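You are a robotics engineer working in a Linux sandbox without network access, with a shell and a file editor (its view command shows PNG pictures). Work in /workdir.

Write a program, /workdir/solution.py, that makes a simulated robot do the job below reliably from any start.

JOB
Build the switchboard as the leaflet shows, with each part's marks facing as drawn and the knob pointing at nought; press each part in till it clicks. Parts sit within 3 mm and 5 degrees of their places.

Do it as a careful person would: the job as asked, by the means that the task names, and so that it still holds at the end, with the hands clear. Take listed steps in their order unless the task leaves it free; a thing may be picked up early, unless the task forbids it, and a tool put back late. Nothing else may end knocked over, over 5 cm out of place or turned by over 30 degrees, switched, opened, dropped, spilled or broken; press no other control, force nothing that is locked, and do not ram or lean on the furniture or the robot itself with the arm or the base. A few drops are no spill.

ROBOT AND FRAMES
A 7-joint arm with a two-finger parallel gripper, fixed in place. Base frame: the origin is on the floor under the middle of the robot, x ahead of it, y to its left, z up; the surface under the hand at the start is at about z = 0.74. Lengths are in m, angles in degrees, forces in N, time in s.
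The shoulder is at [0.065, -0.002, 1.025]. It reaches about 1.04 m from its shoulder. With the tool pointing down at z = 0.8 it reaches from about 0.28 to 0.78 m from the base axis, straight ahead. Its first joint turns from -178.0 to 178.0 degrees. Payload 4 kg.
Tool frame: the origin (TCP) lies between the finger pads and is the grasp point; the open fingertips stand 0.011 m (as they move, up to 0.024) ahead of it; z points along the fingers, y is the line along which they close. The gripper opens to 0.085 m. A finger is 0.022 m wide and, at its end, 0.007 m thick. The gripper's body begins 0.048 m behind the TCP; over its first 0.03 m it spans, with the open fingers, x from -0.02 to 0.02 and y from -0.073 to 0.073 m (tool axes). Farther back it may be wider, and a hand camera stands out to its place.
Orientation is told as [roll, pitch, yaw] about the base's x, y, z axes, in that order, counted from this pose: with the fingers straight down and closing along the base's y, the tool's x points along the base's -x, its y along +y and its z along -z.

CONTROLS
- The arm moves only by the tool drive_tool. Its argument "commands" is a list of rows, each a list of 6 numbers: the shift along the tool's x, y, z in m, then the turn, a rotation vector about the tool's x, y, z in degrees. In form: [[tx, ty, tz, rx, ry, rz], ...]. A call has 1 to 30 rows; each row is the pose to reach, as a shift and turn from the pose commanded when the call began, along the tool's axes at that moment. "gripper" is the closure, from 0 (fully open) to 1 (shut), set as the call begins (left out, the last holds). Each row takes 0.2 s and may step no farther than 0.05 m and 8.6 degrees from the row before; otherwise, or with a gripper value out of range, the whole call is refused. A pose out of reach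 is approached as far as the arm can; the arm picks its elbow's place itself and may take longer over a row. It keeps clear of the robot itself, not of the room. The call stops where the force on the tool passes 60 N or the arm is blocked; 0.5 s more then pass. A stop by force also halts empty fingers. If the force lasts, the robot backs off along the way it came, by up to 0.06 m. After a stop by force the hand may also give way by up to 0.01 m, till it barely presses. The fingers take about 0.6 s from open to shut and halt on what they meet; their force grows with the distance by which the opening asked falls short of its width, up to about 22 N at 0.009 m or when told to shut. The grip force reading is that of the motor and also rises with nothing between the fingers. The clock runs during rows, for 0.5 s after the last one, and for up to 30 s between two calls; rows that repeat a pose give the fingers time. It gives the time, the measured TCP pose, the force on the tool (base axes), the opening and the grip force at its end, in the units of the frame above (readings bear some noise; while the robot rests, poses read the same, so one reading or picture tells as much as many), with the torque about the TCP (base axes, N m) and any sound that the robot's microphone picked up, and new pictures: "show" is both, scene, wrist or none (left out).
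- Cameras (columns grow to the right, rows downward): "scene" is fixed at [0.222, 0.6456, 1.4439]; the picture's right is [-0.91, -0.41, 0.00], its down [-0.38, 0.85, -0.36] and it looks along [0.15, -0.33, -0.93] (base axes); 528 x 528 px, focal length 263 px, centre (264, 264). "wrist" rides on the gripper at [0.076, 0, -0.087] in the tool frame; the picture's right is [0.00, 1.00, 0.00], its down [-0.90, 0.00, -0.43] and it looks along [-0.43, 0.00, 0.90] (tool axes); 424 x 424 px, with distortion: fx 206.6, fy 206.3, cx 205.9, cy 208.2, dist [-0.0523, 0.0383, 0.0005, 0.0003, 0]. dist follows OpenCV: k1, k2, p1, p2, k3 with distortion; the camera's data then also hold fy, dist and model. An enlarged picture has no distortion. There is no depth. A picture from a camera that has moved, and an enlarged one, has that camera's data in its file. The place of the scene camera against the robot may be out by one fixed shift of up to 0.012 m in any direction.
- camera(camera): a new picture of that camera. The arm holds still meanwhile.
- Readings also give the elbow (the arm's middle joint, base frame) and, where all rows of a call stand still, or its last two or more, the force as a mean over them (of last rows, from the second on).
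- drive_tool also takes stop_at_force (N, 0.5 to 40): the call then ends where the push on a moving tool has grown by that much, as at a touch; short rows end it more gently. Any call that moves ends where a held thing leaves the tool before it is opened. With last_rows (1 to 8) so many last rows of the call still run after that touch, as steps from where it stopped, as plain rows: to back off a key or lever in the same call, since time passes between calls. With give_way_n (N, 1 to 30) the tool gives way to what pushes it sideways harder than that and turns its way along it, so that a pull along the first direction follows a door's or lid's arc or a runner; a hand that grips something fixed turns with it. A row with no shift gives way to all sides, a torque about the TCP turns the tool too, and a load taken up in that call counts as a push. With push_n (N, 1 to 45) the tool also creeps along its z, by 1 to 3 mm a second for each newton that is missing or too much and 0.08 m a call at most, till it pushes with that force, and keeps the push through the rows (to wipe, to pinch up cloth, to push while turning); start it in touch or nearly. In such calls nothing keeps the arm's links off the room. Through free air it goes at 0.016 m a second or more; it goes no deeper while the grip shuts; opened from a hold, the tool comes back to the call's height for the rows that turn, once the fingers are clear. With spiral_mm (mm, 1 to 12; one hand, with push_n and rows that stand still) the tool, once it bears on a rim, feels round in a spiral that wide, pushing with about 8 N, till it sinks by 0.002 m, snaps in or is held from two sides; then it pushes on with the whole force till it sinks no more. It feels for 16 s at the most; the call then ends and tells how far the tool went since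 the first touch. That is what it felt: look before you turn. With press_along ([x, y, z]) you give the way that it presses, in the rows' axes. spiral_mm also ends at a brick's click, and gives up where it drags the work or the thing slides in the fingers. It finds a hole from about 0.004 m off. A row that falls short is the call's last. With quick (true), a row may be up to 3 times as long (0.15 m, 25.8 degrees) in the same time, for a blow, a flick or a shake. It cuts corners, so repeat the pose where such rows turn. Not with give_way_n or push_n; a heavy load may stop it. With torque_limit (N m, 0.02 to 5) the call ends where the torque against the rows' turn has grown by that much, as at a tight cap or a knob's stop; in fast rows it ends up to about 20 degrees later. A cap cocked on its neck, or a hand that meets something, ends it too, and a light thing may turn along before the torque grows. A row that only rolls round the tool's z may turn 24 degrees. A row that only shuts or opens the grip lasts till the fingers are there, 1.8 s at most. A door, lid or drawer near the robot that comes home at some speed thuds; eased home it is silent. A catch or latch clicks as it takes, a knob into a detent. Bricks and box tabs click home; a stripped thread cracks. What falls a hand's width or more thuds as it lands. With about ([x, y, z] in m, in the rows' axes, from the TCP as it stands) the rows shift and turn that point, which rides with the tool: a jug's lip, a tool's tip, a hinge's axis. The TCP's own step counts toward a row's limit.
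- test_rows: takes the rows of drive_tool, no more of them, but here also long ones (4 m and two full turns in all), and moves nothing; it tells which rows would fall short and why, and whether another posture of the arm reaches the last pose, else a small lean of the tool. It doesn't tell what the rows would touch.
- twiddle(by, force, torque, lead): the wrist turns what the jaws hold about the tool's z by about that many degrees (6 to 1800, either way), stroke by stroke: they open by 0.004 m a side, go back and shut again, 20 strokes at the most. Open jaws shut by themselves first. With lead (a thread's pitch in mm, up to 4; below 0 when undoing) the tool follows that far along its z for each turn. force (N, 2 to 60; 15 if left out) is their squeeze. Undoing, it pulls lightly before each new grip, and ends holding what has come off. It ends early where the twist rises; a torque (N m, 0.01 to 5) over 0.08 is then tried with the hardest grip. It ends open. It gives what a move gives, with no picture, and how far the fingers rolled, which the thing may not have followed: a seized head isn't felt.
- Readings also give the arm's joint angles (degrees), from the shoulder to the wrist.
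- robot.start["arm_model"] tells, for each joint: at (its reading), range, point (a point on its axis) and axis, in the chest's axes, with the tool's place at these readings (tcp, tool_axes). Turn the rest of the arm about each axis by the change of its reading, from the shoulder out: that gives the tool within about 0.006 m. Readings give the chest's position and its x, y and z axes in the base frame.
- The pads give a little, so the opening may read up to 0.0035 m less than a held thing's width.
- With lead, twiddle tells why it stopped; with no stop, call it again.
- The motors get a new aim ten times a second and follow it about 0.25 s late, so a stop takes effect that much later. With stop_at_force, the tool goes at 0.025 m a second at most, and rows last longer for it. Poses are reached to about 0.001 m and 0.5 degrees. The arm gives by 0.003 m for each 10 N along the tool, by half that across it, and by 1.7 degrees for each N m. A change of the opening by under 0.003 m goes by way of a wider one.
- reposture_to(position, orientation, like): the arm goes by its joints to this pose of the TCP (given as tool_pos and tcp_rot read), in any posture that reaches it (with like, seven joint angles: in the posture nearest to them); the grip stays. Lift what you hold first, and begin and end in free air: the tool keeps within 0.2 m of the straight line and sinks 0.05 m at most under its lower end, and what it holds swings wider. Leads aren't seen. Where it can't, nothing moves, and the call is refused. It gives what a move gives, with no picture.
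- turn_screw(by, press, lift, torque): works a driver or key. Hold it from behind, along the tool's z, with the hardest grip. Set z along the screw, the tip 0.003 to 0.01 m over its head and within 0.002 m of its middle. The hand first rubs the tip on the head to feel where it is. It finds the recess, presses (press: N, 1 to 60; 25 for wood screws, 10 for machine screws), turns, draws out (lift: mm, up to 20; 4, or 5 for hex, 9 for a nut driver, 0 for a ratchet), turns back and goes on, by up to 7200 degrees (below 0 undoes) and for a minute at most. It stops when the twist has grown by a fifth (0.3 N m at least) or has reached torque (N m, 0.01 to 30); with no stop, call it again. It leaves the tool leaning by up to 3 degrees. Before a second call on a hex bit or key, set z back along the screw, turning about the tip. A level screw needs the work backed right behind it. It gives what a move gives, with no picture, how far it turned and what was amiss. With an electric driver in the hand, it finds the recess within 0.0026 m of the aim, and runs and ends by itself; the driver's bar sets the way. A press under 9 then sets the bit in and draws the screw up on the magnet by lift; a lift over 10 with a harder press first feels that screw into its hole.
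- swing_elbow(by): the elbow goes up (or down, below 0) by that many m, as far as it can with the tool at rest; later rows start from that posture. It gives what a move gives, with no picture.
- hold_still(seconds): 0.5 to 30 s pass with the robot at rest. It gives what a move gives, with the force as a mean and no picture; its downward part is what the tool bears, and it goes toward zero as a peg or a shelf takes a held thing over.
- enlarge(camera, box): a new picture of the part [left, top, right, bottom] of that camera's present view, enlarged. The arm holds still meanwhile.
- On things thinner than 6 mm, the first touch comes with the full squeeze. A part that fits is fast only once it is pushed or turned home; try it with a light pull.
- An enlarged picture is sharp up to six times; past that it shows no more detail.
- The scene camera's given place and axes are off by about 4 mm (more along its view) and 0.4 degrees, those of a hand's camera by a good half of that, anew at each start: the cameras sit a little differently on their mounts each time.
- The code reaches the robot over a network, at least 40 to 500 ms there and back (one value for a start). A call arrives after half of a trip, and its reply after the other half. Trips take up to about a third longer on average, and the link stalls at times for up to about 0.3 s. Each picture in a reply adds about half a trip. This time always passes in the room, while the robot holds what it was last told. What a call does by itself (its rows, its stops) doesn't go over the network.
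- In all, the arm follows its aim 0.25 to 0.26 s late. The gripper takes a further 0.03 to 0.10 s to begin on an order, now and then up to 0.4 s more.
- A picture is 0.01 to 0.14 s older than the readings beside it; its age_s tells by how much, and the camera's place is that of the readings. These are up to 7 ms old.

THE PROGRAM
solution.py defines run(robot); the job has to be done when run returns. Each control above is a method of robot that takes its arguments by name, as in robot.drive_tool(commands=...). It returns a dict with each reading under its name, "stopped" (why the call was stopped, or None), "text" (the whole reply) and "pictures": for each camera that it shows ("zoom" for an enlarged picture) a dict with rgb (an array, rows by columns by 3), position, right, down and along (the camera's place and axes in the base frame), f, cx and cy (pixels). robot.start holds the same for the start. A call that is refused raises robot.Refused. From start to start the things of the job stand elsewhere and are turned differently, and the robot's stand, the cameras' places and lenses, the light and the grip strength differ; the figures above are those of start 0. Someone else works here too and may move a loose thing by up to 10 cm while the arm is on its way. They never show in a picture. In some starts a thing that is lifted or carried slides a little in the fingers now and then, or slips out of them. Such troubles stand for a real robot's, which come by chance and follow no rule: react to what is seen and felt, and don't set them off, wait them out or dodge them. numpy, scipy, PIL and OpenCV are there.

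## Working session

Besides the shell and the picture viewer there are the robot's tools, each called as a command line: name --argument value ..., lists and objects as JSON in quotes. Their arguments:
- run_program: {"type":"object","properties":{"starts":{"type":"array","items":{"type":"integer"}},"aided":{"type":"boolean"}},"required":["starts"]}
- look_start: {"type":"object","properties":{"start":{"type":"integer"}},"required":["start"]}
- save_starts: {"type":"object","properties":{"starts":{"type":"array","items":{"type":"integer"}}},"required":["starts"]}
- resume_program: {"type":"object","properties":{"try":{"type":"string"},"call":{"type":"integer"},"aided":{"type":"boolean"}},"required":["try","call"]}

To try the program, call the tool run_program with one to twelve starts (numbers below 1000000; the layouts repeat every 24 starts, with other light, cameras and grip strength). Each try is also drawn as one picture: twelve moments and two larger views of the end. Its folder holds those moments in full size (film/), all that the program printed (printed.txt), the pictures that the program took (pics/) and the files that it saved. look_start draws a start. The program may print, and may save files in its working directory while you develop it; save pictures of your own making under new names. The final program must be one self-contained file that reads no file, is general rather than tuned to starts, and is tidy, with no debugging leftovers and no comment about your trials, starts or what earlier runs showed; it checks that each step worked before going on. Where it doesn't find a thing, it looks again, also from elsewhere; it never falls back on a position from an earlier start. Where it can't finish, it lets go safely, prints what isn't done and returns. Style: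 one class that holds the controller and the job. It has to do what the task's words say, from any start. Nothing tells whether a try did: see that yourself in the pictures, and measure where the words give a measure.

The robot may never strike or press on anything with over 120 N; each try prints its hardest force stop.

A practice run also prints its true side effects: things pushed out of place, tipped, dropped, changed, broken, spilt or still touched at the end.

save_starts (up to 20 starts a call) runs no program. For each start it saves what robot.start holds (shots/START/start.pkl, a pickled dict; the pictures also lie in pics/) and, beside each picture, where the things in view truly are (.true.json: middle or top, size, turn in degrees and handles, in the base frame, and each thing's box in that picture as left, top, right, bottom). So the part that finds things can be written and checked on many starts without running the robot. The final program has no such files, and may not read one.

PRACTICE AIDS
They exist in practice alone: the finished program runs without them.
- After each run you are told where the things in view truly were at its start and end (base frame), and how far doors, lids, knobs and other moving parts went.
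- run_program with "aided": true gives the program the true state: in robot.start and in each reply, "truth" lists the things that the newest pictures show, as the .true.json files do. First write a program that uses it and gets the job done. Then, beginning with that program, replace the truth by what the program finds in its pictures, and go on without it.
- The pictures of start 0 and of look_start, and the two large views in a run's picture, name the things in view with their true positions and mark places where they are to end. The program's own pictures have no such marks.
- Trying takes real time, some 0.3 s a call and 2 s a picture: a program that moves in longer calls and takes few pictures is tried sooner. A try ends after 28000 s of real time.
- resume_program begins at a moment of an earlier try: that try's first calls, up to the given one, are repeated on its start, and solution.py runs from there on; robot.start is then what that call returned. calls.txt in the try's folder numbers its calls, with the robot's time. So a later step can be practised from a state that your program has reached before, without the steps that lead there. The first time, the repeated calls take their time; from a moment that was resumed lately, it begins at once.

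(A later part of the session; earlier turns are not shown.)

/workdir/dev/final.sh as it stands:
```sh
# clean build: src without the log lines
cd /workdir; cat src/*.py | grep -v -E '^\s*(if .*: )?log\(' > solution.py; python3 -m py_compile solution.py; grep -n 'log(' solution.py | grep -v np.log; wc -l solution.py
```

```bash
cd /workdir; wc -l src/*
```

```text
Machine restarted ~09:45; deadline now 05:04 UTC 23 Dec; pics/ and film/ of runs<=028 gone
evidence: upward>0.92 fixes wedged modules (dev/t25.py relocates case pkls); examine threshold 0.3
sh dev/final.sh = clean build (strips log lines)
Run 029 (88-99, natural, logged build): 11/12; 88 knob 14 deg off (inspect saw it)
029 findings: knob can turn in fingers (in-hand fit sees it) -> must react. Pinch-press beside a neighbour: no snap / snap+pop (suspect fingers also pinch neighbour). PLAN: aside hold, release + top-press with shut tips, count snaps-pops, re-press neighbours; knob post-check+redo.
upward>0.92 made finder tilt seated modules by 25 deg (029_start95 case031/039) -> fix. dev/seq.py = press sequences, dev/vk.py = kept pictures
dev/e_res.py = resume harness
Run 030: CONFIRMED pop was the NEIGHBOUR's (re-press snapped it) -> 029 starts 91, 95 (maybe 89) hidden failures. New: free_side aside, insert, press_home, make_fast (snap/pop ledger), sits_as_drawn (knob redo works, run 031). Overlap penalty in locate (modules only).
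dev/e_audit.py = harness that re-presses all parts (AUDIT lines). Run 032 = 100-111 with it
  149 src/0_head.py
  242 src/1_class.py
  177 src/2_arm.py
  145 src/3_cam.py
   73 src/4_fit.py
  139 src/5_find.py
  163 src/5b_fallen.py
  195 src/6_plan.py
  298 src/7_job.py
 1581 total
```

```bash
cd /workdir; cp -r src dev/src_032; cat src/0_head.py src/1_class.py
```

```text
"""Builds the switchboard of the leaflet: terminals, grid frame, modules, carrier, knob, cover.

Poses are 4x4 matrices in the base frame.  A part's own frame has its origin in the middle of
its foot, z up and y toward the edge that the leaflet draws at the top.
"""
from contextlib import suppress
from functools import lru_cache
from itertools import islice, product
from types import SimpleNamespace

import cv2
import numpy as np
from scipy.ndimage import map_coordinates
from scipy.optimize import least_squares
from scipy.spatial.transform import Rotation

MM = 0.001
TOOL_DOWN = np.diag([-1.0, 1.0, -1.0, 1.0])


def shift(x=0.0, y=0.0, z=0.0):
    pose = np.eye(4)
    pose[:3, 3] = x, y, z
    return pose


def turn(x=0.0, y=0.0, z=0.0):
    """The turn by a rotation vector in degrees."""
    pose = np.eye(4)
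    pose[:3, :3] = cv2.Rodrigues(np.radians([x, y, z]))[0]
    return pose


def as_row(pose):
    """A pose as its shift and its rotation vector in degrees."""
    return np.r_[pose[:3, 3], Rotation.from_matrix(pose[:3, :3]).as_rotvec(degrees=True)]


def from_row(row):
    return shift(*row[:3]) @ turn(*row[3:])


def inverse(pose):
    return np.linalg.inv(pose)


def apply(pose, points):
    return np.asarray(points, float) @ pose[:3, :3].T + pose[:3, 3]


def yaw_of(pose):
    return np.degrees(np.arctan2(pose[1, 0], pose[0, 0]))


def lean_of(tool):
    """How far a tool leans from pointing straight down, in degrees."""
    return np.degrees(np.arccos(np.clip(-tool[2, 2], -1, 1)))


def wrap(angle, period=360.0):
    return (angle + period / 2) % period - period / 2


def rect(half_x, half_y, z, x=0.0, y=0.0):
    """The corners of a level rectangle, anticlockwise; sizes are given in mm."""
    return MM * np.array([[x + half_x, y + half_y, z], [x - half_x, y + half_y, z],
                          [x - half_x, y - half_y, z], [x + half_x, y - half_y, z]])


def disc(radius, z, x=0.0, y=0.0):
    angle = np.arange(24) * np.pi / 12
    return MM * np.c_[x + radius * np.cos(angle), y + radius * np.sin(angle), np.full(24, z)]


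def spread(outline, count):
    """Points spaced evenly round an outline, and the number of the side that each is on."""
    closed = np.vstack([outline, outline[:1]])
    run = np.r_[0, np.cumsum(np.linalg.norm(np.diff(closed, axis=0), axis=1))]
    at = (np.arange(count) + 0.5) / count * run[-1]
    return np.transpose([np.interp(at, run, axis) for axis in closed.T]), np.searchsorted(run, at) - 1


def block(colours, half_x, half_y, low, top, x=0.0, y=0.0, rounded=False):
    """A piece of a body, as a box or an upright cylinder (mm); one without colours is only in the way."""
    return SimpleNamespace(colours=colours, middle=MM * np.array([x, y, (low + top) / 2]),
                           half=MM * np.array([half_x, half_y, (top - low) / 2]), rounded=rounded)


def corners(blocks):
    signs = np.array(list(product((-1, 1), repeat=3)))
    return np.vstack([piece.middle + signs * piece.half for piece in blocks])


def gap_to_blocks(blocks, points):
    """How far points lie outside of all these blocks; below 0 within one."""
    gaps = []
    for piece in blocks:
        offset = abs(points - piece.middle)
        if piece.rounded:
            offset[:, :2] = np.hypot(*offset.T[:2])[:, None] * [1, 0]
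        beyond = offset - piece.half
        gaps.append(np.linalg.norm(beyond.clip(0), axis=1) + beyond.max(axis=1).clip(None, 0))
    return np.min(gaps, axis=0)


def skin(blocks, pitch):
    """Points on the faces and edges of a body, with their normals, extents and colours.

    A point on an edge has the normals of both its faces and the way along the edge.
    """
    found = []
    for piece in blocks:
        counts = np.ceil(2 * piece.half / pitch)
        unit = np.array(list(product(*(np.r_[-1, (2 * np.arange(count) + 1) / count - 1, 1] for count in counts))))
        normals = np.trunc(unit)
        sides = np.count_nonzero(normals, axis=1)
        places = np.array([unit, unit + 0.01 * (normals == 0) * (sides == 2)[:, None]])
        keep = (sides == 1) | (sides == 2)
        if piece.rounded:
            places[..., :2] *= np.sqrt(1 - places[..., 1::-1] ** 2 / 2)
            keep &= (sides == 1) | (normals[:, 2] != 0)
        points, ahead = piece.middle + places * piece.half
        for other, axis in product(blocks, np.eye(3)):
            if other is not piece:
                keep &= gap_to_blocks([other], points + MM * normals * (axis - 0.1)) > 0
        extent = np.where(normals, 1, 2 * piece.half / counts).prod(axis=1)
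        found.append([item[keep] for item in (points, normals, ahead - points, extent, np.full(len(unit), piece.colours))])
    points, normals, along, extent, colours = (np.concatenate(item) for item in zip(*found))
    return SimpleNamespace(points=points, normals=normals, along=along, extent=extent, colours=colours,
                           on_edge=along.any(axis=1))


def patch(colours, *outlines, count=12, need=1.0):
    """Points of a part, of which a share is needed to show one of these colours."""
    points = np.vstack([spread(outline, count // len(outlines))[0] for outline in outlines])
    return colours, points.astype(np.float32), need


def edge(outline, channel, depth=0.0, hole=False, count=48):
    """An outline, with walls that deep (mm), where the channel falls from the part outward."""
    points, side = spread(outline, count)
    along = (np.roll(outline, -1, axis=0) - outline)[side]
    along /= np.linalg.norm(along, axis=1, keepdims=True)
    keep = np.linalg.norm(points[:, None] - outline, axis=2).min(axis=1) > (len(outline) == 4) * MM
    outward = np.cross(along, [0, 0, -1 if hole else 1])
    return SimpleNamespace(points=points[keep], along=along[keep], outward=outward[keep],
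                           channel=np.array(channel), depth=depth * MM)


# Colour labels, as bits; SPOT (a dark print on a bright face), TINGE (faintly blue) and GREY (a dull
# white) come on top of the others.  Then the mixes of red, green and blue in which edges are sought.
TABLE, WHITE, DARK, RED, ORANGE, YELLOW, GREEN, BLUE, BEIGE, SPOT, TINGE, GREY = (1 << i for i in range(12))
ANY = SPOT - 1
TABLE_TINT = np.array([1.12, 1.0, 0.85])
BRIGHT, DIM = (0.33, 0.34, 0.33), (-0.33, -0.34, -0.33)
WARM, COLD = (1.0, 0.0, -1.0), (-1.0, 0.0, 1.0)
GREENISH, REDDISH, BLUISH = (-1.5, 1.5, 0.0), (0.0, -0.5, -0.5), (-1.0, 0.0, 0.0)
STEEL = (-2.2, 0.0, 2.2)


def kind(size, symmetry, hull, patches, edges, crisp=1.0):
    """A kind of part: its size in mm, the turn that leaves it alike, its body, how it looks from
    above and the share of its edges that can be made out from afar."""
    return SimpleNamespace(size=MM * np.array(size), symmetry=symmetry, hull=hull, patches=patches, edges=edges,
                           crisp=crisp, blocks=[piece for piece in hull if piece.colours],
                           colours=np.bitwise_or.reduce([piece.colours for piece in hull]))


def module(width, top, symmetry, face, marks):
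    half = width / 2
    return kind((width, 44.6, top), symmetry,
                [block(WHITE | SPOT | RED | YELLOW | BLUE, half, 22.3, 25, 35),
                 block(DARK | GREY, half - 1.5, 20, 0, 25), block(0, 8.5, 10, 30, top)],
                [patch(WHITE, rect(half - 1.3, 21, 35), count=20, need=0.8),
                 patch(ANY - WHITE, rect(half + 6, 28.5, 35), count=20, need=0.7), *face],
                [edge(rect(half, 22.4, 35), BRIGHT, 8.2, count=64), *marks])


def terminal(colour, channel):
    return kind((48, 14, 16), 180, [block(colour, 24, 7, 0, 10), block(YELLOW | ORANGE, 21.7, 4.8, 10, 16)],
                [patch(YELLOW | ORANGE, rect(20, 3.6, 16), count=20, need=0.6),
                 patch(colour, rect(23, 6, 10), count=24, need=0.4),
                 patch(ANY & ~(YELLOW | ORANGE | colour), rect(30, 13, 6), count=20, need=0.7)],
                [edge(rect(24, 7, 11), channel, 8), edge(rect(21.9, 4.85, 16.2), WARM, 5),
                 *(edge(disc(2.8, 16.6, 8.8 * screw), COLD, count=8) for screw in range(-2, 3))], 0.7)


def bars(colours, half_x, half_y, low, top, window_x, window_y):
    """The blocks of a plate with two windows."""
    outer, end = 37.5 + window_y, (half_x - window_x) / 2
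    return [block(colours, window_x, 37.5 - window_y, low, top),
            *(block(colours, end, half_y, low, top, side * (half_x - end)) for side in (-1, 1)),
            *(block(colours, window_x, (half_y - outer) / 2, low, top, 0, side * (half_y + outer) / 2) for side in (-1, 1))]


def plate(half_x, half_y, top, rim, window, wall):
    """The edges of a plate with a rim that deep and two windows with walls that deep."""
    return [edge(rect(half_x, half_y, top), STEEL, rim, count=96),
            *(edge(rect(*window, top, 0, y), STEEL, wall, hole=True) for y in (-37.5, 37.5))]


SOCKET_PINS = ((3.9, 0, 11.4), (2.7, -9.5, -9), (2.7, 9.5, -9))
KINDS = {
    "blue terminal": terminal(BLUE | TINGE, COLD),
    "green terminal": terminal(GREEN, GREENISH),
    "regulator": module(
        44.4, 44, 360,
        [patch(SPOT, rect(1.8, 1, 35, -16, 17.5)), patch(WHITE, disc(12, 35)),
         patch(WHITE, *(disc(1, 35, x, y) for x, y in ((16, 17.5), (-17.5, -16), (17.5, 16), (16, -17.5))))],
        [edge(rect(3.5, 2.5, 35.6, -15.5, 17.4), DIM, count=24)]),
    "socket": module(
        44.4, 35, 360,
        [*(patch(SPOT, disc(1.2, 35, x, y), count=6) for _, x, y in SOCKET_PINS),
         patch(WHITE, *(disc(1.5, 35, x, -y) for _, x, y in SOCKET_PINS))],
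        [edge(disc(radius, 35.5, x, y), DIM, count=12) for radius, x, y in SOCKET_PINS]),
    "rocker": module(
        22, 39, 360, [patch(SPOT, rect(4, 0.8, 36.5, 0, 14.4)), patch(WHITE, rect(2, 11, 37, 0, -5))],
        [edge(rect(6, 2, 36.4, 0, 14.1), DIM, count=32)]),
    "usb": module(
        22, 35, 360, [patch(BLUE, rect(6, 1.8, 35, 0, -14.5)), patch(SPOT | BLUE, rect(2, 6, 35, 0, 4.5))],
        [edge(rect(8, 3.5, 35.6, 0, -14.5), BLUISH, count=24),
         edge(rect(3.5, 7.5, 35.5, 0, 4.5), DIM, count=24)]),
    "bell push": module(
        22, 40, 180,
        [patch(YELLOW | ORANGE, disc(6, 40)), patch(WHITE, rect(6, 2, 35, 0, 17), rect(6, 2, 35, 0, -17))],
        [edge(disc(8.35, 39.4), WARM, 4.1, count=32)]),
    "indicator": module(
        22, 38, 180, [patch(RED, rect(6.5, 16, 37.5), count=20)],
        [edge(rect(8.45, 17.95, 37.1), REDDISH, 2.5)]),
    "fuse module": module(
        22, 35, 180,
        [patch(SPOT, rect(2.5, 11, 35), count=20, need=0.8),
         patch(WHITE, rect(6, 1.5, 35, 0, 17.5), rect(6, 1.5, 35, 0, -17.5))],
        [edge(rect(4.9, 13, 35.2), DIM, count=32)]),
    "fuse carrier": kind(
        (14, 30, 24), 180, [block(ORANGE, 7, 15, 14, 24), block(DARK | YELLOW, 4, 12.5, 0, 14)],
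        [patch(ORANGE, rect(5.5, 13.5, 23), count=20), patch(ANY - ORANGE, rect(11, 19, 20), count=20, need=0.8)],
        [edge(rect(6.9, 14.7, 24.6), WARM, 9.8)]),
    "knob": kind(
        (30, 30, 16), 360, [block(DARK, 15, 15, 0, 16, rounded=True), block(WHITE, 1, 5, 16, 17, 0, 8.5)],
        [patch(DARK, disc(13, 16), count=20, need=0.9), patch(DARK, rect(6, 3, 16, 0, -5)),
         patch(WHITE, rect(0.3, 3.5, 16, 0, 8.5), count=8), patch(ANY - DARK, disc(21, 8), count=20, need=0.6)],
        [edge(disc(14.55, 15.5), DIM, 16.3), edge(rect(1, 5, 17.2, 0, 8.5), BRIGHT, count=32)]),
    "frame": kind(
        (236, 152, 10), 360,
        [*bars(DARK | GREY, 118, 76, 0, 10, 89.5, 20.5), *(block(0, 69, 2, 0, 10, 0, y) for y in (-56, -19, 19, 56))],
        [patch(DARK, rect(111, 70, 10), count=32), patch(DARK, rect(85, 10, 10), count=16),
         patch(ANY - DARK, rect(78, 10, 10, 0, 37.5), rect(78, 10, 10, 0, -37.5), count=32, need=0.7),
         patch(ANY - DARK, rect(127, 85, 10), count=32), patch(RED, rect(3, 1.5, 10, 0, 65), count=8)],
        plate(118.2, 76.2, 9.6, 4, (89.3, 20.2), 9.6), 0.8),
    "cover": kind(
        (246, 163, 17), 180, [*bars(DARK, 123, 81.5, 0, 7, 91, 23.2), block(DARK | WHITE, 60, 6, 7, 17)],
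        [patch(DARK, rect(115, 74, 7), count=32), patch(DARK, rect(82, 11, 7), count=16, need=0.6),
         patch(ANY - DARK, rect(80, 13, 7, 0, 37.5), rect(80, 13, 7, 0, -37.5), count=32),
         patch(ANY - DARK, rect(132, 90, 7), count=32), patch(DARK, rect(3, 1.5, 10, 0, 65), count=8),
         patch(DARK, rect(3, 1.5, 10, 0, -65), count=8)],
        [*plate(122.7, 81.4, 7, 1.5, (90.6, 23.1), 1.2), edge(rect(59.5, 5.8, 17), BRIGHT)], 0.75),
    "box": kind(
        (236, 152, 45), 360,
        [block(BEIGE | TABLE | SPOT, 118, 76, 0, 4),
         *(block(ANY - YELLOW - ORANGE, 27.4, 10.4, 4, 7.7, x) for x in (-50, 50)),
         *(piece for side in (-1, 1) for piece in (
             block(ANY, 118, 1.8, 0, 45, 0, side * 74.2), block(ANY, 1.8, 76, 0, 45, side * 116.2),
             block(ANY, 10, 12, 0, 8, side * 127)))],
        [patch(WHITE | BEIGE, rect(116, 74, 45), count=32, need=0.6),
         patch(WHITE | BEIGE, rect(90, 30, 4), count=16, need=0.7),
         patch(TABLE, rect(128, 86, 40), count=32, need=0.7),
         patch(GREEN | SPOT | DARK, rect(26, 9, 7, -50), count=20, need=0.4),
         patch(BLUE | SPOT | DARK, rect(26, 9, 7, 50), count=20, need=0.4)],
        [edge(rect(118, 76, 44.8), BRIGHT, np.inf, count=96),
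         *(edge(rect(27.4, 10.35, 7.7, x), BLUISH, 3.7) for x in (-50, 50))]),
}


def grip(width, low, top, x=0.0, y=0.0, across=0.0, tilt=None, short=0.0):
    """A way to pinch a part at (x, y), from its low to its top height (mm), along its y turned by
    "across".  With a tilt it serves to put the part in, leaning by that much at the most; the
    part is then let go so far short of its seat (mm), as the fingertips would meet the board."""
    return SimpleNamespace(width=width * MM, low=low * MM, top=top * MM, tilt=tilt, short=short * MM,
                           place=shift(x * MM, y * MM) @ turn(z=across))


def end_bar_grips(width, middle, thick):
    return [grip(width, 1.2, thick, x, y, 90) for x in (-middle, middle) for y in (-37.5, 37.5)]


GRIPS = {name: [grip(44.6, 16, 35, tilt=16, short=10.4), grip(part.size[0] / MM, 16, 35, across=90),
                grip(44.6, 16, 35)]
         for name, part in KINDS.items()}
GRIPS["blue terminal"] = GRIPS["green terminal"] = [
    grip(14, 4.4, 10, tilt=8), grip(48, 4.4, 10, across=90, tilt=4),
    grip(14, 1.5, 10), grip(48, 1.5, 10, across=90)]
GRIPS["fuse carrier"] = [grip(30, 8, 24, tilt=16, short=7), grip(30, 8, 24), grip(14, 8, 24, across=90)]
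GRIPS["knob"] = [*(grip(30, 3, 16, across=angle, tilt=16) for angle in range(0, 180, 30)),
                 *(grip(30, 2, 16, across=angle) for angle in range(0, 180, 30))]
GRIPS["frame"] = [grip(42, 1.2, 10, tilt=24), *end_bar_grips(28.5, 103.75, 10)]
GRIPS["cover"] = [*(grip(12, 8.2, 17, x, tilt=12, short=4) for x in (0, -20, 20)), grip(12, 8.2, 17),
                  *end_bar_grips(32, 107, 7)]

# For pressing a part home: the opening of the fingers and the height at which their tips meet it (mm).
# They straddle the regulator's shaft and the bell's button, and bear on a rocker over its pivot.
PRESS = {name: (0, part.size[2] / MM) for name, part in KINDS.items()}
PRESS.update({"regulator": (26, 35), "bell push": (26, 35), "rocker": (0, 37)})

# The leaflet's steps: each part with the place of its foot on the board and the height from which
# it is lowered there (mm).  The board's x runs from the green seat to the blue one.
SLOT, UPPER, LOWER, SEATED = 22.5, 37.5, -37.5, 23.6
STEPS = [
    ("blue terminal", (50, 0, 4), 14), ("green terminal", (-50, 0, 4), 14),
    ("frame", (0, 0, 39), 54),
    *((name, (slot * SLOT, row, SEATED), 68) for name, slot, row in (
        ("regulator", 1, UPPER), ("socket", -3, UPPER), ("socket", 3, LOWER),
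        ("rocker", -1.5, UPPER), ("rocker", -0.5, UPPER), ("rocker", 2.5, UPPER), ("rocker", 3.5, UPPER),
        ("rocker", 1.5, LOWER), ("usb", 0.5, LOWER), ("usb", -0.5, LOWER),
        ("bell push", -1.5, LOWER), ("indicator", -2.5, LOWER), ("fuse module", -3.5, LOWER))),
    ("fuse carrier", (-3.5 * SLOT, LOWER, SEATED + 21), 68), ("knob", (SLOT, UPPER, SEATED + 35), 76),
    ("cover", (0, 0, 49), 82)]
MODULES = {name for name, place, _ in STEPS if place[2] == SEATED}

# The parts that may click though they are out of true, and so are looked at in their seats.
CHECKED = ("knob", "cover")

# How high over the table the plates lie when they are loose on the box.
ON_BOX = {"frame": 0.045, "cover": 0.05}

# The gripper's reach ahead of the TCP and its closure, both by its opening.
TIP = (MM * np.array([21, 34, 47, 60, 85]), MM * np.array([24, 23, 21.4, 19, 11]))
CLOSURE = (MM * np.array([0, 21.4, 34.4, 47.3, 60.4, 85.3]), (1, 0.75, 0.6, 0.45, 0.3, 0))
WRIST = [block(0, 53, 46, -150, -76, -6), block(0, 35, 27, -130, -72, 70), block(0, 72, 56, -310, -150, 16)]


def gripper(opening):
    """The fingers and the palm as blocks in the tool frame."""
    tip, gap = np.interp(opening, *TIP) / MM, opening / MM / 2
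    return [block(0, 20, 73, -78, -48),
            *(block(0, half, thick / 2, tip - end, tip - begin, 0, side * (gap + thick / 2)) for side in (-1, 1)
              for begin, end, half, thick in ((0, 18, 11, 7.5), (18, 38, 11, 15), (38, 62, 20, 30)))]


@lru_cache(maxsize=None)
def hand_points(opening):
    """Points on the hand and wrist in the tool frame, closest together at the fingertips."""
    pieces = gripper(opening) + WRIST
    return np.vstack([corners(pieces), *(skin([piece], 5.5 * MM - 0.12 * piece.middle[2]).points for piece in pieces)])


# Skews (degrees) and offsets (mm) for grips on parts that stand awkwardly.
AWKWARD = ((0, 0), (0, 8), (0, -8), (20, 0), (-20, 0), (35, 0), (-35, 0), (35, 8), (-35, 8), (35, -8), (-35, -8))

# The ways a part can be left, by how far it is tipped (degrees): upright, so that it rights itself,
# on a side, on an end, upside down.
RESTS = ((0, turn()), *((abs(angle), turn(x=angle)) for angle in (20, -20, 90, -90, 180)),
         (90, turn(y=90)), (90, turn(y=-90)))

ELBOW = (18, 141)
JOINT_ROOM = np.array([170, 120, 120, 145, 150, 112, 165])
SIGHT = np.radians(8)

# Heights over the table: of the fingertips on their way and before a grasp, and of a carried part.
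TRAVEL, POISED, CARRIED = 0.125, 0.052, 0.085

# For a fallen part: how far the tool may lean (degrees), and from how far it comes along its own axis.
LEAN, RUN_UP = 62, 0.045

# On the board's axes: the table's half length, near and far edge; half the leaflet's width and its
# foot; and where the camera looks to see all of the table.
BENCH, LEAFLET = (0.64, -0.39, 0.42), (0.3, 0.245)
SURVEY = ((-0.14, -0.24), (-0.42, -0.24), (-0.48, 0), (-0.42, 0.22), (-0.22, 0), (-0.14, 0.2),
          (0.14, 0.2), (0.22, 0), (0.42, 0.22), (0.48, 0), (0.42, -0.24), (0.14, -0.24))


class Stuck(Exception):
    """The job cannot go on."""


class Switchboard:
    def __init__(self, robot):
        self.robot = robot
        self.snaps = self.pops = 0
        self.shut = False
        self.read(robot.start)
        self.aim = self.tool
        self.load_arm_model(robot.start)
        self.mount = inverse(self.tool) @ self.camera_pose(robot.start["pictures"]["wrist"])
        self.mount_error = np.eye(4)
        self.table_colour = None
        self.table = 0.74
        self.board = None
        self.random = np.random.default_rng(0)
        self.loose = []
        self.fitted = []
```

```bash
cd /workdir; cat src/2_arm.py src/3_cam.py src/4_fit.py
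```

```text
    # ------------------------------------------------------------------ arm

    def read(self, reply):
        self.reply = reply
        self.tool = shift(*reply["tool_pos"])
        self.tool[:3, :3] = Rotation.from_euler("xyz", reply["tcp_rot"], degrees=True).as_matrix()
        self.tool = self.tool @ TOOL_DOWN
        self.width = reply["grip_width"]
        return self.listen(reply)

    def listen(self, reply):
        """Counts the clicks of parts that go home and the pops of those that come loose."""
        if reply.get("heard"): log("  heard", repr(reply["heard"]))
        self.snaps += str(reply.get("heard")).count("snap")
        self.pops += str(reply.get("heard")).count("pop")
        return reply

    def load_arm_model(self, start):
        model = start["arm_model"]
        chest = shift(*start["chest position"])
        chest[:3, :3] = np.transpose(start["chest axes"])
        axes = np.array(model["axis"]) @ chest[:3, :3].T
        tool = shift(*model["tcp"])
        tool[:3, :3] = Rotation.from_matrix(np.transpose(model["tool_axes"])).as_matrix()
        self.arm = SimpleNamespace(
            at=np.radians(model["at"]), points=apply(chest, model["point"]), tool=chest @ tool,
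            axes=axes / np.linalg.norm(axes, axis=1, keepdims=True))
        self.hub = self.arm.points[0, :2]

    def forward(self, joints):
        """The tool's pose and the Jacobian at these joint angles (radians)."""
        pose, points, axes = np.eye(4), [], []
        for point, axis, angle in zip(self.arm.points, self.arm.axes, joints - self.arm.at):
            points.append(apply(pose, point))
            axes.append(pose[:3, :3] @ axis)
            link = turn(*np.degrees(axis * angle))
            link[:3, 3] = point - link[:3, :3] @ point
            pose = pose @ link
        pose = pose @ self.arm.tool
        return pose, np.vstack([np.cross(axes, pose[:3, 3] - points).T, np.transpose(axes)])

    def posture(self, pose):
        """Elbow-up joint angles (degrees) that reach the pose with room to spare, or None."""
        bearing, _, _, twist, _, _ = self.polar(pose)
        joints = np.radians([bearing, 50, 0, 70, 0, 60, twist])
        weight = np.array([1, 1, 1, 0.3, 0.3, 0.3])
        for _ in range(25):
            now, jacobian = self.forward(joints)
            error = weight * np.r_[pose[:3, 3] - now[:3, 3],
                                   cv2.Rodrigues(pose[:3, :3] @ now[:3, :3].T)[0].ravel()]
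            if np.linalg.norm(error) < 0.5 * MM:
                joints = np.degrees(joints)
                fits = ELBOW[0] < joints[3] < ELBOW[1] and np.all(abs(joints) < JOINT_ROOM)
                return joints if fits else None
            jacobian = weight[:, None] * jacobian
            jacobian[:, 2] *= 0.2
            step = jacobian.T @ np.linalg.solve(jacobian @ jacobian.T + 1e-4 * np.eye(6), error)
            step[2] *= 0.2
            joints = joints + step * min(1.0, 0.4 / abs(step).max())
            joints[3] = max(joints[3], 0.1)
        return None

    def polar(self, pose):
        """A tool pose as bearing, radius, height, twist and lean (sideways, inward).

        At a twist of 0 the hand camera is on the far side and the last joint in mid range.
        """
        x, y = pose[:2, 3] - self.hub
        bearing = np.degrees(np.arctan2(y, x))
        local = turn(z=-bearing) @ pose
        axis = np.cross([0, 0, -1], local[:3, 2])
        lean = np.degrees(axis / np.sinc(np.arccos(np.clip(-local[2, 2], -1, 1)) / np.pi))
        twist = yaw_of(turn(*-lean) @ local)
        return np.array([bearing, np.hypot(x, y), pose[2, 3], twist, lean[0], lean[1]])

    def from_polar(self, bearing, radius, height, twist, sideways, inward):
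        return (shift(*self.hub) @ turn(z=bearing) @ shift(radius, 0, height)
                @ turn(sideways, inward) @ turn(z=twist + 180) @ TOOL_DOWN)

    def drive(self, poses, **options):
        """Runs through tool poses; ends early, with the reply, where a call is stopped."""
        for first in range(0, len(poses), 30):
            chunk = poses[first:first + 30]
            rows = [as_row(inverse(self.aim) @ pose).tolist() for pose in chunk]
            reply = self.read(self.robot.drive_tool(commands=rows, **options))
            self.aim = chunk[-1]
            miss = as_row(inverse(self.aim) @ self.tool)
            if reply["stopped"] or np.linalg.norm(miss[:3]) > 8 * MM or np.linalg.norm(miss[3:]) > 2:
                if not options: log("  MISS", reply["stopped"], " ".join("%.3f" % v for v in miss), " | ".join(l for l in reply["text"].split("\n") if ":" not in l[:16])[:300], reply["joint angles"])
                self.aim = self.tool
                break
        return reply

    @staticmethod
    def leg(start, goal, step=0.04):
        """Poses along the straight line between two tool poses."""
        row = as_row(inverse(start) @ goal)
        count = int(max(np.linalg.norm(row[:3]) / step, np.linalg.norm(row[3:]) / 7.5)) + 1
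        return [start @ from_row(row * (i + 1) / count) for i in range(count)]

    def move(self, goal, step=0.04, **options):
        return self.drive(self.leg(self.aim, goal, step), **options)

    def swing(self, start, goal, hold):
        """Tool poses that carry a part round the robot, tipping it no more than its goal asks, or None."""
        first, last = (self.polar(shift(*pose[:3, 3]) @ TOOL_DOWN)[:3] for pose in (start, goal))
        change = goal @ inverse(start)
        spin = (self.polar(goal @ hold) - self.polar(start @ hold))[[0, 3]].sum()
        spin += wrap(np.degrees(2 * np.arctan2(*Rotation.from_matrix(change[:3, :3]).as_quat()[2:])) - spin)
        tip = as_row(turn(z=-spin) @ change)[3:]

        def at(share, inward):
            bearing, radius, height = first + (last - first) * share
            pose = turn(z=spin * share) @ turn(*tip * share) @ start
            pose[:3, 3] = apply(shift(*self.hub) @ turn(z=bearing), [radius - inward, 0, height])
            return pose @ hold

        return self.pace(at)

    def arc(self, goal):
        """Tool poses that lead the empty hand round the robot to a pose, or None."""
        first = self.polar(self.aim)
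        change = self.polar(goal) - first
        return self.pace(lambda share, inward: self.from_polar(*first + change * share - inward * np.eye(6)[1]))

    def pace(self, at):
        """Spaces poses along a path, easing in and out; the path bows inward till it is in reach."""
        for bow in (0, 0.04, 0.08, 0.13, 0.18):
            def bowed(share):
                return at(share, bow * np.sin(np.pi * share))

            if all(self.posture(bowed(share)) is not None for share in np.arange(1, 9) / 8):
                for count in range(2, 200, 2):
                    shares = np.arange(count + 1) / count
                    poses = [bowed(share - 0.7 * np.sin(2 * np.pi * share) / (2 * np.pi)) for share in shares]
                    steps = np.array([as_row(inverse(a) @ b) for a, b in zip(poses, poses[1:])])
                    if np.linalg.norm(steps.reshape(-1, 2, 3) / [[0.045], [8.2]], axis=2).max() < 1:
                        return poses[1:]
        return None

    def reposture(self, pose, like=None):
        """Goes by the joints to a pose; this also pins down what the arm is aiming at."""
        like = self.posture(pose) if like is None else like
        if like is None:
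            raise Stuck("a pose is out of reach")
        angles = Rotation.from_matrix((pose @ TOOL_DOWN)[:3, :3]).as_euler("xyz", degrees=True)
        try:
            self.read(self.robot.reposture_to(position=pose[:3, 3].tolist(), orientation=angles.tolist(),
                                              like=[float(angle) for angle in like]))
            self.aim = self.tool if self.reply["stopped"] else pose
            if self.reply["stopped"]: log("  STOP", self.reply["stopped"])
        except self.robot.Refused:
            log("  REFUSED", __import__("sys").exc_info()[1])
            self.move(pose, 0.02)

    def settle(self, pose):
        """Goes exactly to a pose close by, keeping the posture."""
        self.reposture(pose, self.reply["joint angles"])

    def lifted(self, tool):
        """A tool pose moved straight up or down till the fingertips are at the height for travel."""
        return shift(z=self.table + TRAVEL - apply(tool, [0, 0, TIP[1][0]])[2]) @ tool

    def rise(self):
        if self.lifted(self.aim)[2, 3] > self.aim[2, 3] + 0.01:
            self.move(self.lifted(self.aim), 0.025)

    def travel(self, pose):
        self.rise()
        path = self.arc(pose)
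        if path is not None:
            self.drive(path)
        self.reposture(pose)

    def open_to(self, width):
        self.shut = width == 0
        self.drive([self.aim], gripper=float(np.interp(width, *CLOSURE)))
    # ------------------------------------------------------------------ camera

    @staticmethod
    def camera_pose(picture):
        pose = shift(*picture["position"])
        axes = np.transpose([picture["right"], picture["down"], picture["along"]])
        pose[:3, :3] = Rotation.from_matrix(axes).as_matrix()
        return pose

    def look(self, point, radius):
        """An enlarged picture of the hand camera that shows this much round a point."""
        lens = self.robot.start["pictures"]["wrist"]
        size = lens["rgb"].shape[0]
        x, y, depth = apply(inverse(self.tool @ self.mount), point)
        half = int(np.clip(lens["f"] * radius / depth, size / 12 + 1, size / 2))
        left, top = (int(np.clip(centre + lens["f"] * offset / depth - half, 0, size - 2 * half))
                     for centre, offset in ((lens["cx"], x), (lens["cy"], y)))
        box = [left, top, left + 2 * half, top + 2 * half]
        return self.as_view(self.listen(self.robot.enlarge(camera="wrist", box=box))["pictures"]["zoom"])

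    def as_view(self, picture):
        """A picture with its camera, white-balanced and labelled by colour; 0 marks the gripper."""
        told = self.camera_pose(picture)
        view = SimpleNamespace(told=told, pose=told @ self.mount_error, f=picture["f"],
                               centre=np.array([picture["cx"], picture["cy"]]) - 0.5)
        rgb = np.asarray(picture["rgb"], np.float32)
        hidden = np.zeros(rgb.shape[:2], np.uint8)
        for piece in gripper(self.width):
            piece.half += 0.7 * MM
            outline = self.project(view, apply(self.tool, corners([piece])))
            cv2.fillConvexPoly(hidden, cv2.convexHull(outline.round().astype(np.int32)), 1)
        if self.table_colour is None:
            self.table_colour = np.median(rgb[hidden == 0], axis=0)
        view.rgb = (rgb * (100 * TABLE_TINT / self.table_colour)).astype(np.float32)
        distance = (view.pose[2, 3] - self.table - 0.03) / max(-view.pose[2, 2], 0.3)
        view.labels = self.label(view.rgb, hidden == 0, int(0.007 * view.f / distance) * 2 + 1)
        return view

    @staticmethod
    def label(rgb, seen, spot):
        """Labels the pixels by colour; prints up to so many pixels wide count as spots."""
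        smooth = cv2.GaussianBlur(rgb, (0, 0), 0.6)
        hue, saturation, value = cv2.split(cv2.cvtColor(smooth, cv2.COLOR_RGB2HSV))
        wood = (hue > 12) & (hue < 44) & (saturation > 0.14) & (saturation < 0.42)
        shade = (hue > 12) & (hue < 60) & (saturation > 0.25) & (saturation < 0.68) & (value < 40)
        bare = wood & seen & (hue < 37) & (value < 170)
        shrunk = cv2.resize(np.dstack([value * bare, bare]).astype(np.float32), (53, 53),
                            interpolation=cv2.INTER_AREA)
        total, share = cv2.split(cv2.resize(cv2.GaussianBlur(shrunk, (0, 0), 6), value.shape[::-1]))
        light = value / ((total + 11) / (share + 0.1))
        beige = (hue >= 44) & (hue < 80) & (saturation > 0.13) & (saturation < 0.42) & (value > 40)
        vivid = (saturation > 0.3) & (value > 14)
        labels = np.select(
            [~seen, (wood & (light < 1.4)) | shade, beige, vivid & ((hue < 12) | (hue > 330)),
             vivid & (hue < 31), vivid & (hue < 70), vivid & (hue < 170), vivid & (hue < 260),
             light > 1.2],
            [0, TABLE, BEIGE, RED, ORANGE, YELLOW, GREEN, BLUE, WHITE], DARK)
        grey = smooth.mean(axis=2)
        face = cv2.morphologyEx(grey, cv2.MORPH_CLOSE, np.ones((spot, spot), np.uint8))
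        printed = seen & (labels != BLUE) & (grey < 0.72 * face) & (face / value.clip(1) * light > 1.1)
        tinged = seen & (hue > 190) & (hue < 300) & (saturation > 0.08)
        dull = (labels == WHITE) & (light < 1.6)
        return (np.where(printed, labels & ~WHITE | SPOT, labels) | TINGE * tinged | GREY * dull).astype(np.uint16)

    @staticmethod
    def project(view, points, camera=None):
        local = apply(inverse(view.pose if camera is None else camera), points)
        return view.centre + view.f * local[..., :2] / np.maximum(local[..., 2:], 1e-3)

    def viewpoint(self, point, distance, sideways=0.0, outward=0.0):
        """A tool pose from which the camera looks down on a point, clear of the fingers."""
        x, y = point[:2] - self.hub
        sight = np.array([-np.sin(SIGHT), 0, np.cos(SIGHT)])
        for lean in np.arange(outward, 60, 4):
            pose = self.from_polar(np.degrees(np.arctan2(y, x)), 0, 0, 0, sideways, -lean)
            pose[:3, 3] = point - pose[:3, :3] @ (distance * sight + self.mount[:3, 3])
            if self.posture(pose) is not None:
                return pose
        return None

    # ------------------------------------------------------------------ recognising parts

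    def likeness(self, view, name, centres, yaws, base=np.eye(4)):
        """How well the colours fit a part at each centre and yaw (in the base given), 0 to 1."""
        camera = inverse(view.pose) @ base
        middles = apply(camera, centres).astype(np.float32)[:, None, None]
        turns = np.array([camera[:3, :3] @ turn(z=yaw)[:3, :3] for yaw in yaws], np.float32)
        labels = np.pad(view.labels, 1)
        product = np.ones((len(centres), len(yaws)), np.float32)
        for colours, points, need in KINDS[name].patches:
            local = middles + np.einsum("yij,pj->ypi", turns, points)
            column, row = (np.clip(local[..., axis] / local[..., 2] * view.f + view.centre[axis] + 1.5,
                                   0, len(labels) - 1).astype(np.int32) for axis in (0, 1))
            shown = labels[row, column]
            seen = np.count_nonzero(shown, axis=2)
            share = np.count_nonzero(shown & colours, axis=2) / np.maximum(seen, 0.6 * len(points))
            product *= 0.8 * np.minimum(share / need, 1) + 0.2 * share
        return product

    def match(self, view, name, centres, pitch, base=np.eye(4), least=0.5):
        """Where such parts show near these centres, which are a pitch apart: (score, pose) each."""
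        part = KINDS[name]
        yaw_step = np.degrees(1.3 * pitch / (np.hypot(*part.size[:2]) / 2))
        yaws = np.arange(0, part.symmetry, yaw_step)
        found = []
        if len(centres) == 0:
            return found
        scores = np.vstack([self.likeness(view, name, centres[i:i + 400], yaws, base)
                            for i in range(0, len(centres), 400)])
        while scores.max() > 0.3 * least and len(found) < 12:
            at, turned = np.unravel_index(scores.argmax(), scores.shape)
            scores[np.linalg.norm(centres - centres[at], axis=1) < 0.7 * min(part.size[:2])] = 0
            near = self.lattice(centres[at], 1.4 * pitch, pitch / 3)
            near_yaws = yaws[turned] + yaw_step * np.linspace(-1.5, 1.5, 10)
            fine = self.likeness(view, name, near, near_yaws, base)
            places, turns = np.nonzero(fine > 0.97 * fine.max())
            pose = base @ shift(*near[places].mean(axis=0)) @ turn(z=near_yaws[turns].mean())
            found.append((float(fine.max()), pose))
        return sorted((hit for hit in found if hit[0] > least), key=lambda hit: -hit[0])

    @staticmethod
    def lattice(centre, radius, pitch):
        steps = pitch * np.arange(-int(radius / pitch), int(radius / pitch) + 1)
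        x, y = np.meshgrid(steps, steps)
        return centre + np.c_[x.ravel(), y.ravel(), np.zeros(x.size)]

    def labels_at(self, view, points, padded=None):
        column, row = np.moveaxis(np.clip(self.project(view, points) + 1.5, 0, len(view.labels) + 1), -1, 0)
        return (np.pad(view.labels, 1) if padded is None else padded)[row.astype(int), column.astype(int)]

    def detect(self, view, name, centre, radius, least=0.5):
        """All parts of a kind that stand within a radius of a point, at its height."""
        size = KINDS[name].size
        large = size[0] > 0.1
        pitch = (5 if large else 2) * MM
        centres = self.lattice(centre, radius, pitch)
        top = centres + [0, 0, min(size[2], 35 * MM) - 2 * MM]
        if large:
            keep = (self.labels_at(view, top) & (WHITE | BEIGE if name == "box" else WHITE | DARK)) > 0
        else:
            keep = self.labels_at(view, top) > TABLE
            centres, top = centres[keep], top[keep]
            ring = self.labels_at(view, top[:, None] + disc(np.hypot(*size[:2]) / 2 / MM + 6, -8))
            keep = np.count_nonzero(ring & TABLE, axis=1) >= 6
        return self.match(view, name, centres[keep], pitch, least=least)

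    # ------------------------------------------------------------------ measuring by edges

    def trace(self, view, outline, pose, reach):
        """Seeks an outline's edge within reach (mm) of where the pose puts it.

        Gives the points that are in sight, the pixel found for each, the edge's normal there
        (scaled to turn pixels into mm) and whether an edge was found.
        """
        sight = apply(inverse(pose), view.pose[:3, 3]) - outline.points
        facing = np.sum(sight * outline.outward, axis=1) / sight[:, 2]
        wall = facing * min(outline.depth, 1.0)
        plain = (wall < 0.3 * MM) | ((wall > 1.5 * MM) & np.isfinite(outline.depth))
        points = (outline.points - np.outer(wall > 0.3 * MM, [0, 0, min(outline.depth, 1.0)]))[plain]
        pixels = self.project(view, apply(pose, points))
        along, outward = (self.project(view, apply(pose, points + MM * way[plain])) - pixels
                          for way in (outline.along, outline.outward))
        along /= np.linalg.norm(along, axis=1, keepdims=True)
        normal = along[:, ::-1] * [1, -1]
        normal *= np.sign(np.sum(normal * outward, axis=1, keepdims=True))
        scale = view.f * MM / apply(inverse(view.pose) @ pose, points)[:, 2]
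        span = reach * scale.mean() + 2 if len(points) else 2
        steps = np.arange(-int(2 * span), int(2 * span) + 1) / 2
        lines = pixels[:, None] + normal[:, None] * steps[:, None]
        column, row = np.moveaxis(np.clip(lines + 1.5, 0, len(view.labels) + 1).astype(int), -1, 0)
        shown = np.pad(view.labels, 1)[row, column] > 0
        image = cv2.GaussianBlur(view.rgb @ outline.channel.astype(np.float32), (0, 0), 0.8)
        profile = sum(map_coordinates(image, (lines + side * along[:, None]).T[::-1], order=1, mode="nearest").T
                      for side in (-1.5, 0, 1.5)) / 3
        fall = np.pad(profile[:, :-4] - profile[:, 4:], ((0, 0), (2, 2))) * shown
        peak = np.clip((fall * (1 - 0.5 * (steps / span) ** 2)).argmax(axis=1), 2, len(steps) - 3)
        before, at, after = (fall[np.arange(len(peak)), peak + side] for side in (-2, 0, 2))
        offset = steps[peak] + np.clip(0.5 * (before - after) / np.minimum(before - 2 * at + after, -1e-6), -1, 1)
        found = (at > 3) & (before > 0) & (after > 0) & (at >= np.maximum(before, after))
        keep = shown[:, len(steps) // 2 - 3:len(steps) // 2 + 4].all(axis=1)
        return (points[keep], (pixels + normal * offset[:, None])[keep],
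                (normal / scale[:, None])[keep], found[keep])

    def fit(self, views, name, pose, slack, reaches=(2.5, 1.2, 0.6), mount_slack=(0,) * 6):
        """Fits a part's edges to pictures; gives its pose and the share of the edges that agree.

        The slack tells how far the pose may be out, as a row in the part's own axes; with a mount
        slack the error of the camera's mount is fitted too.
        """
        slack = np.r_[slack, mount_slack]
        free = np.nonzero(slack)[0]
        middle = shift(z=0.8 * KINDS[name].size[2])
        mount_error = self.mount_error

        def unpack(guess):
            row = np.zeros(12)
            row[free] = guess * slack[free]
            return pose @ middle @ from_row(row[:6]) @ inverse(middle), mount_error @ from_row(row[6:])

        def misses(guess):
            placed, error = unpack(guess)
            return np.concatenate([
                np.sum((self.project(view, apply(placed, points), view.told @ error) - pixels) * normal, 1)[found]
                for view, (points, pixels, normal, found) in traces])

        guess = np.zeros(len(free))
        for reach in reaches:
            placed, error = unpack(guess)
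            for view in views:
                view.pose = view.told @ error
            traces = [(view, [np.concatenate(part) for part in zip(*(
                self.trace(view, outline, placed, reach) for outline in KINDS[name].edges))]) for view in views]
            guess = least_squares(lambda guess: np.r_[misses(guess), 0.15 * guess], guess, loss="soft_l1"
                                  if reach > 2 else "cauchy", f_scale=0.25 * reach, max_nfev=25).x
        placed, self.mount_error = unpack(guess)
        sought = sum(len(points) for _, (points, *_) in traces)
        pixel = np.median(np.concatenate([np.linalg.norm(normal, axis=1) for _, (_, _, normal, _) in traces]))
        return placed, np.count_nonzero(abs(misses(guess)) < 0.35 + 0.4 * pixel) / max(sought, 20)
```

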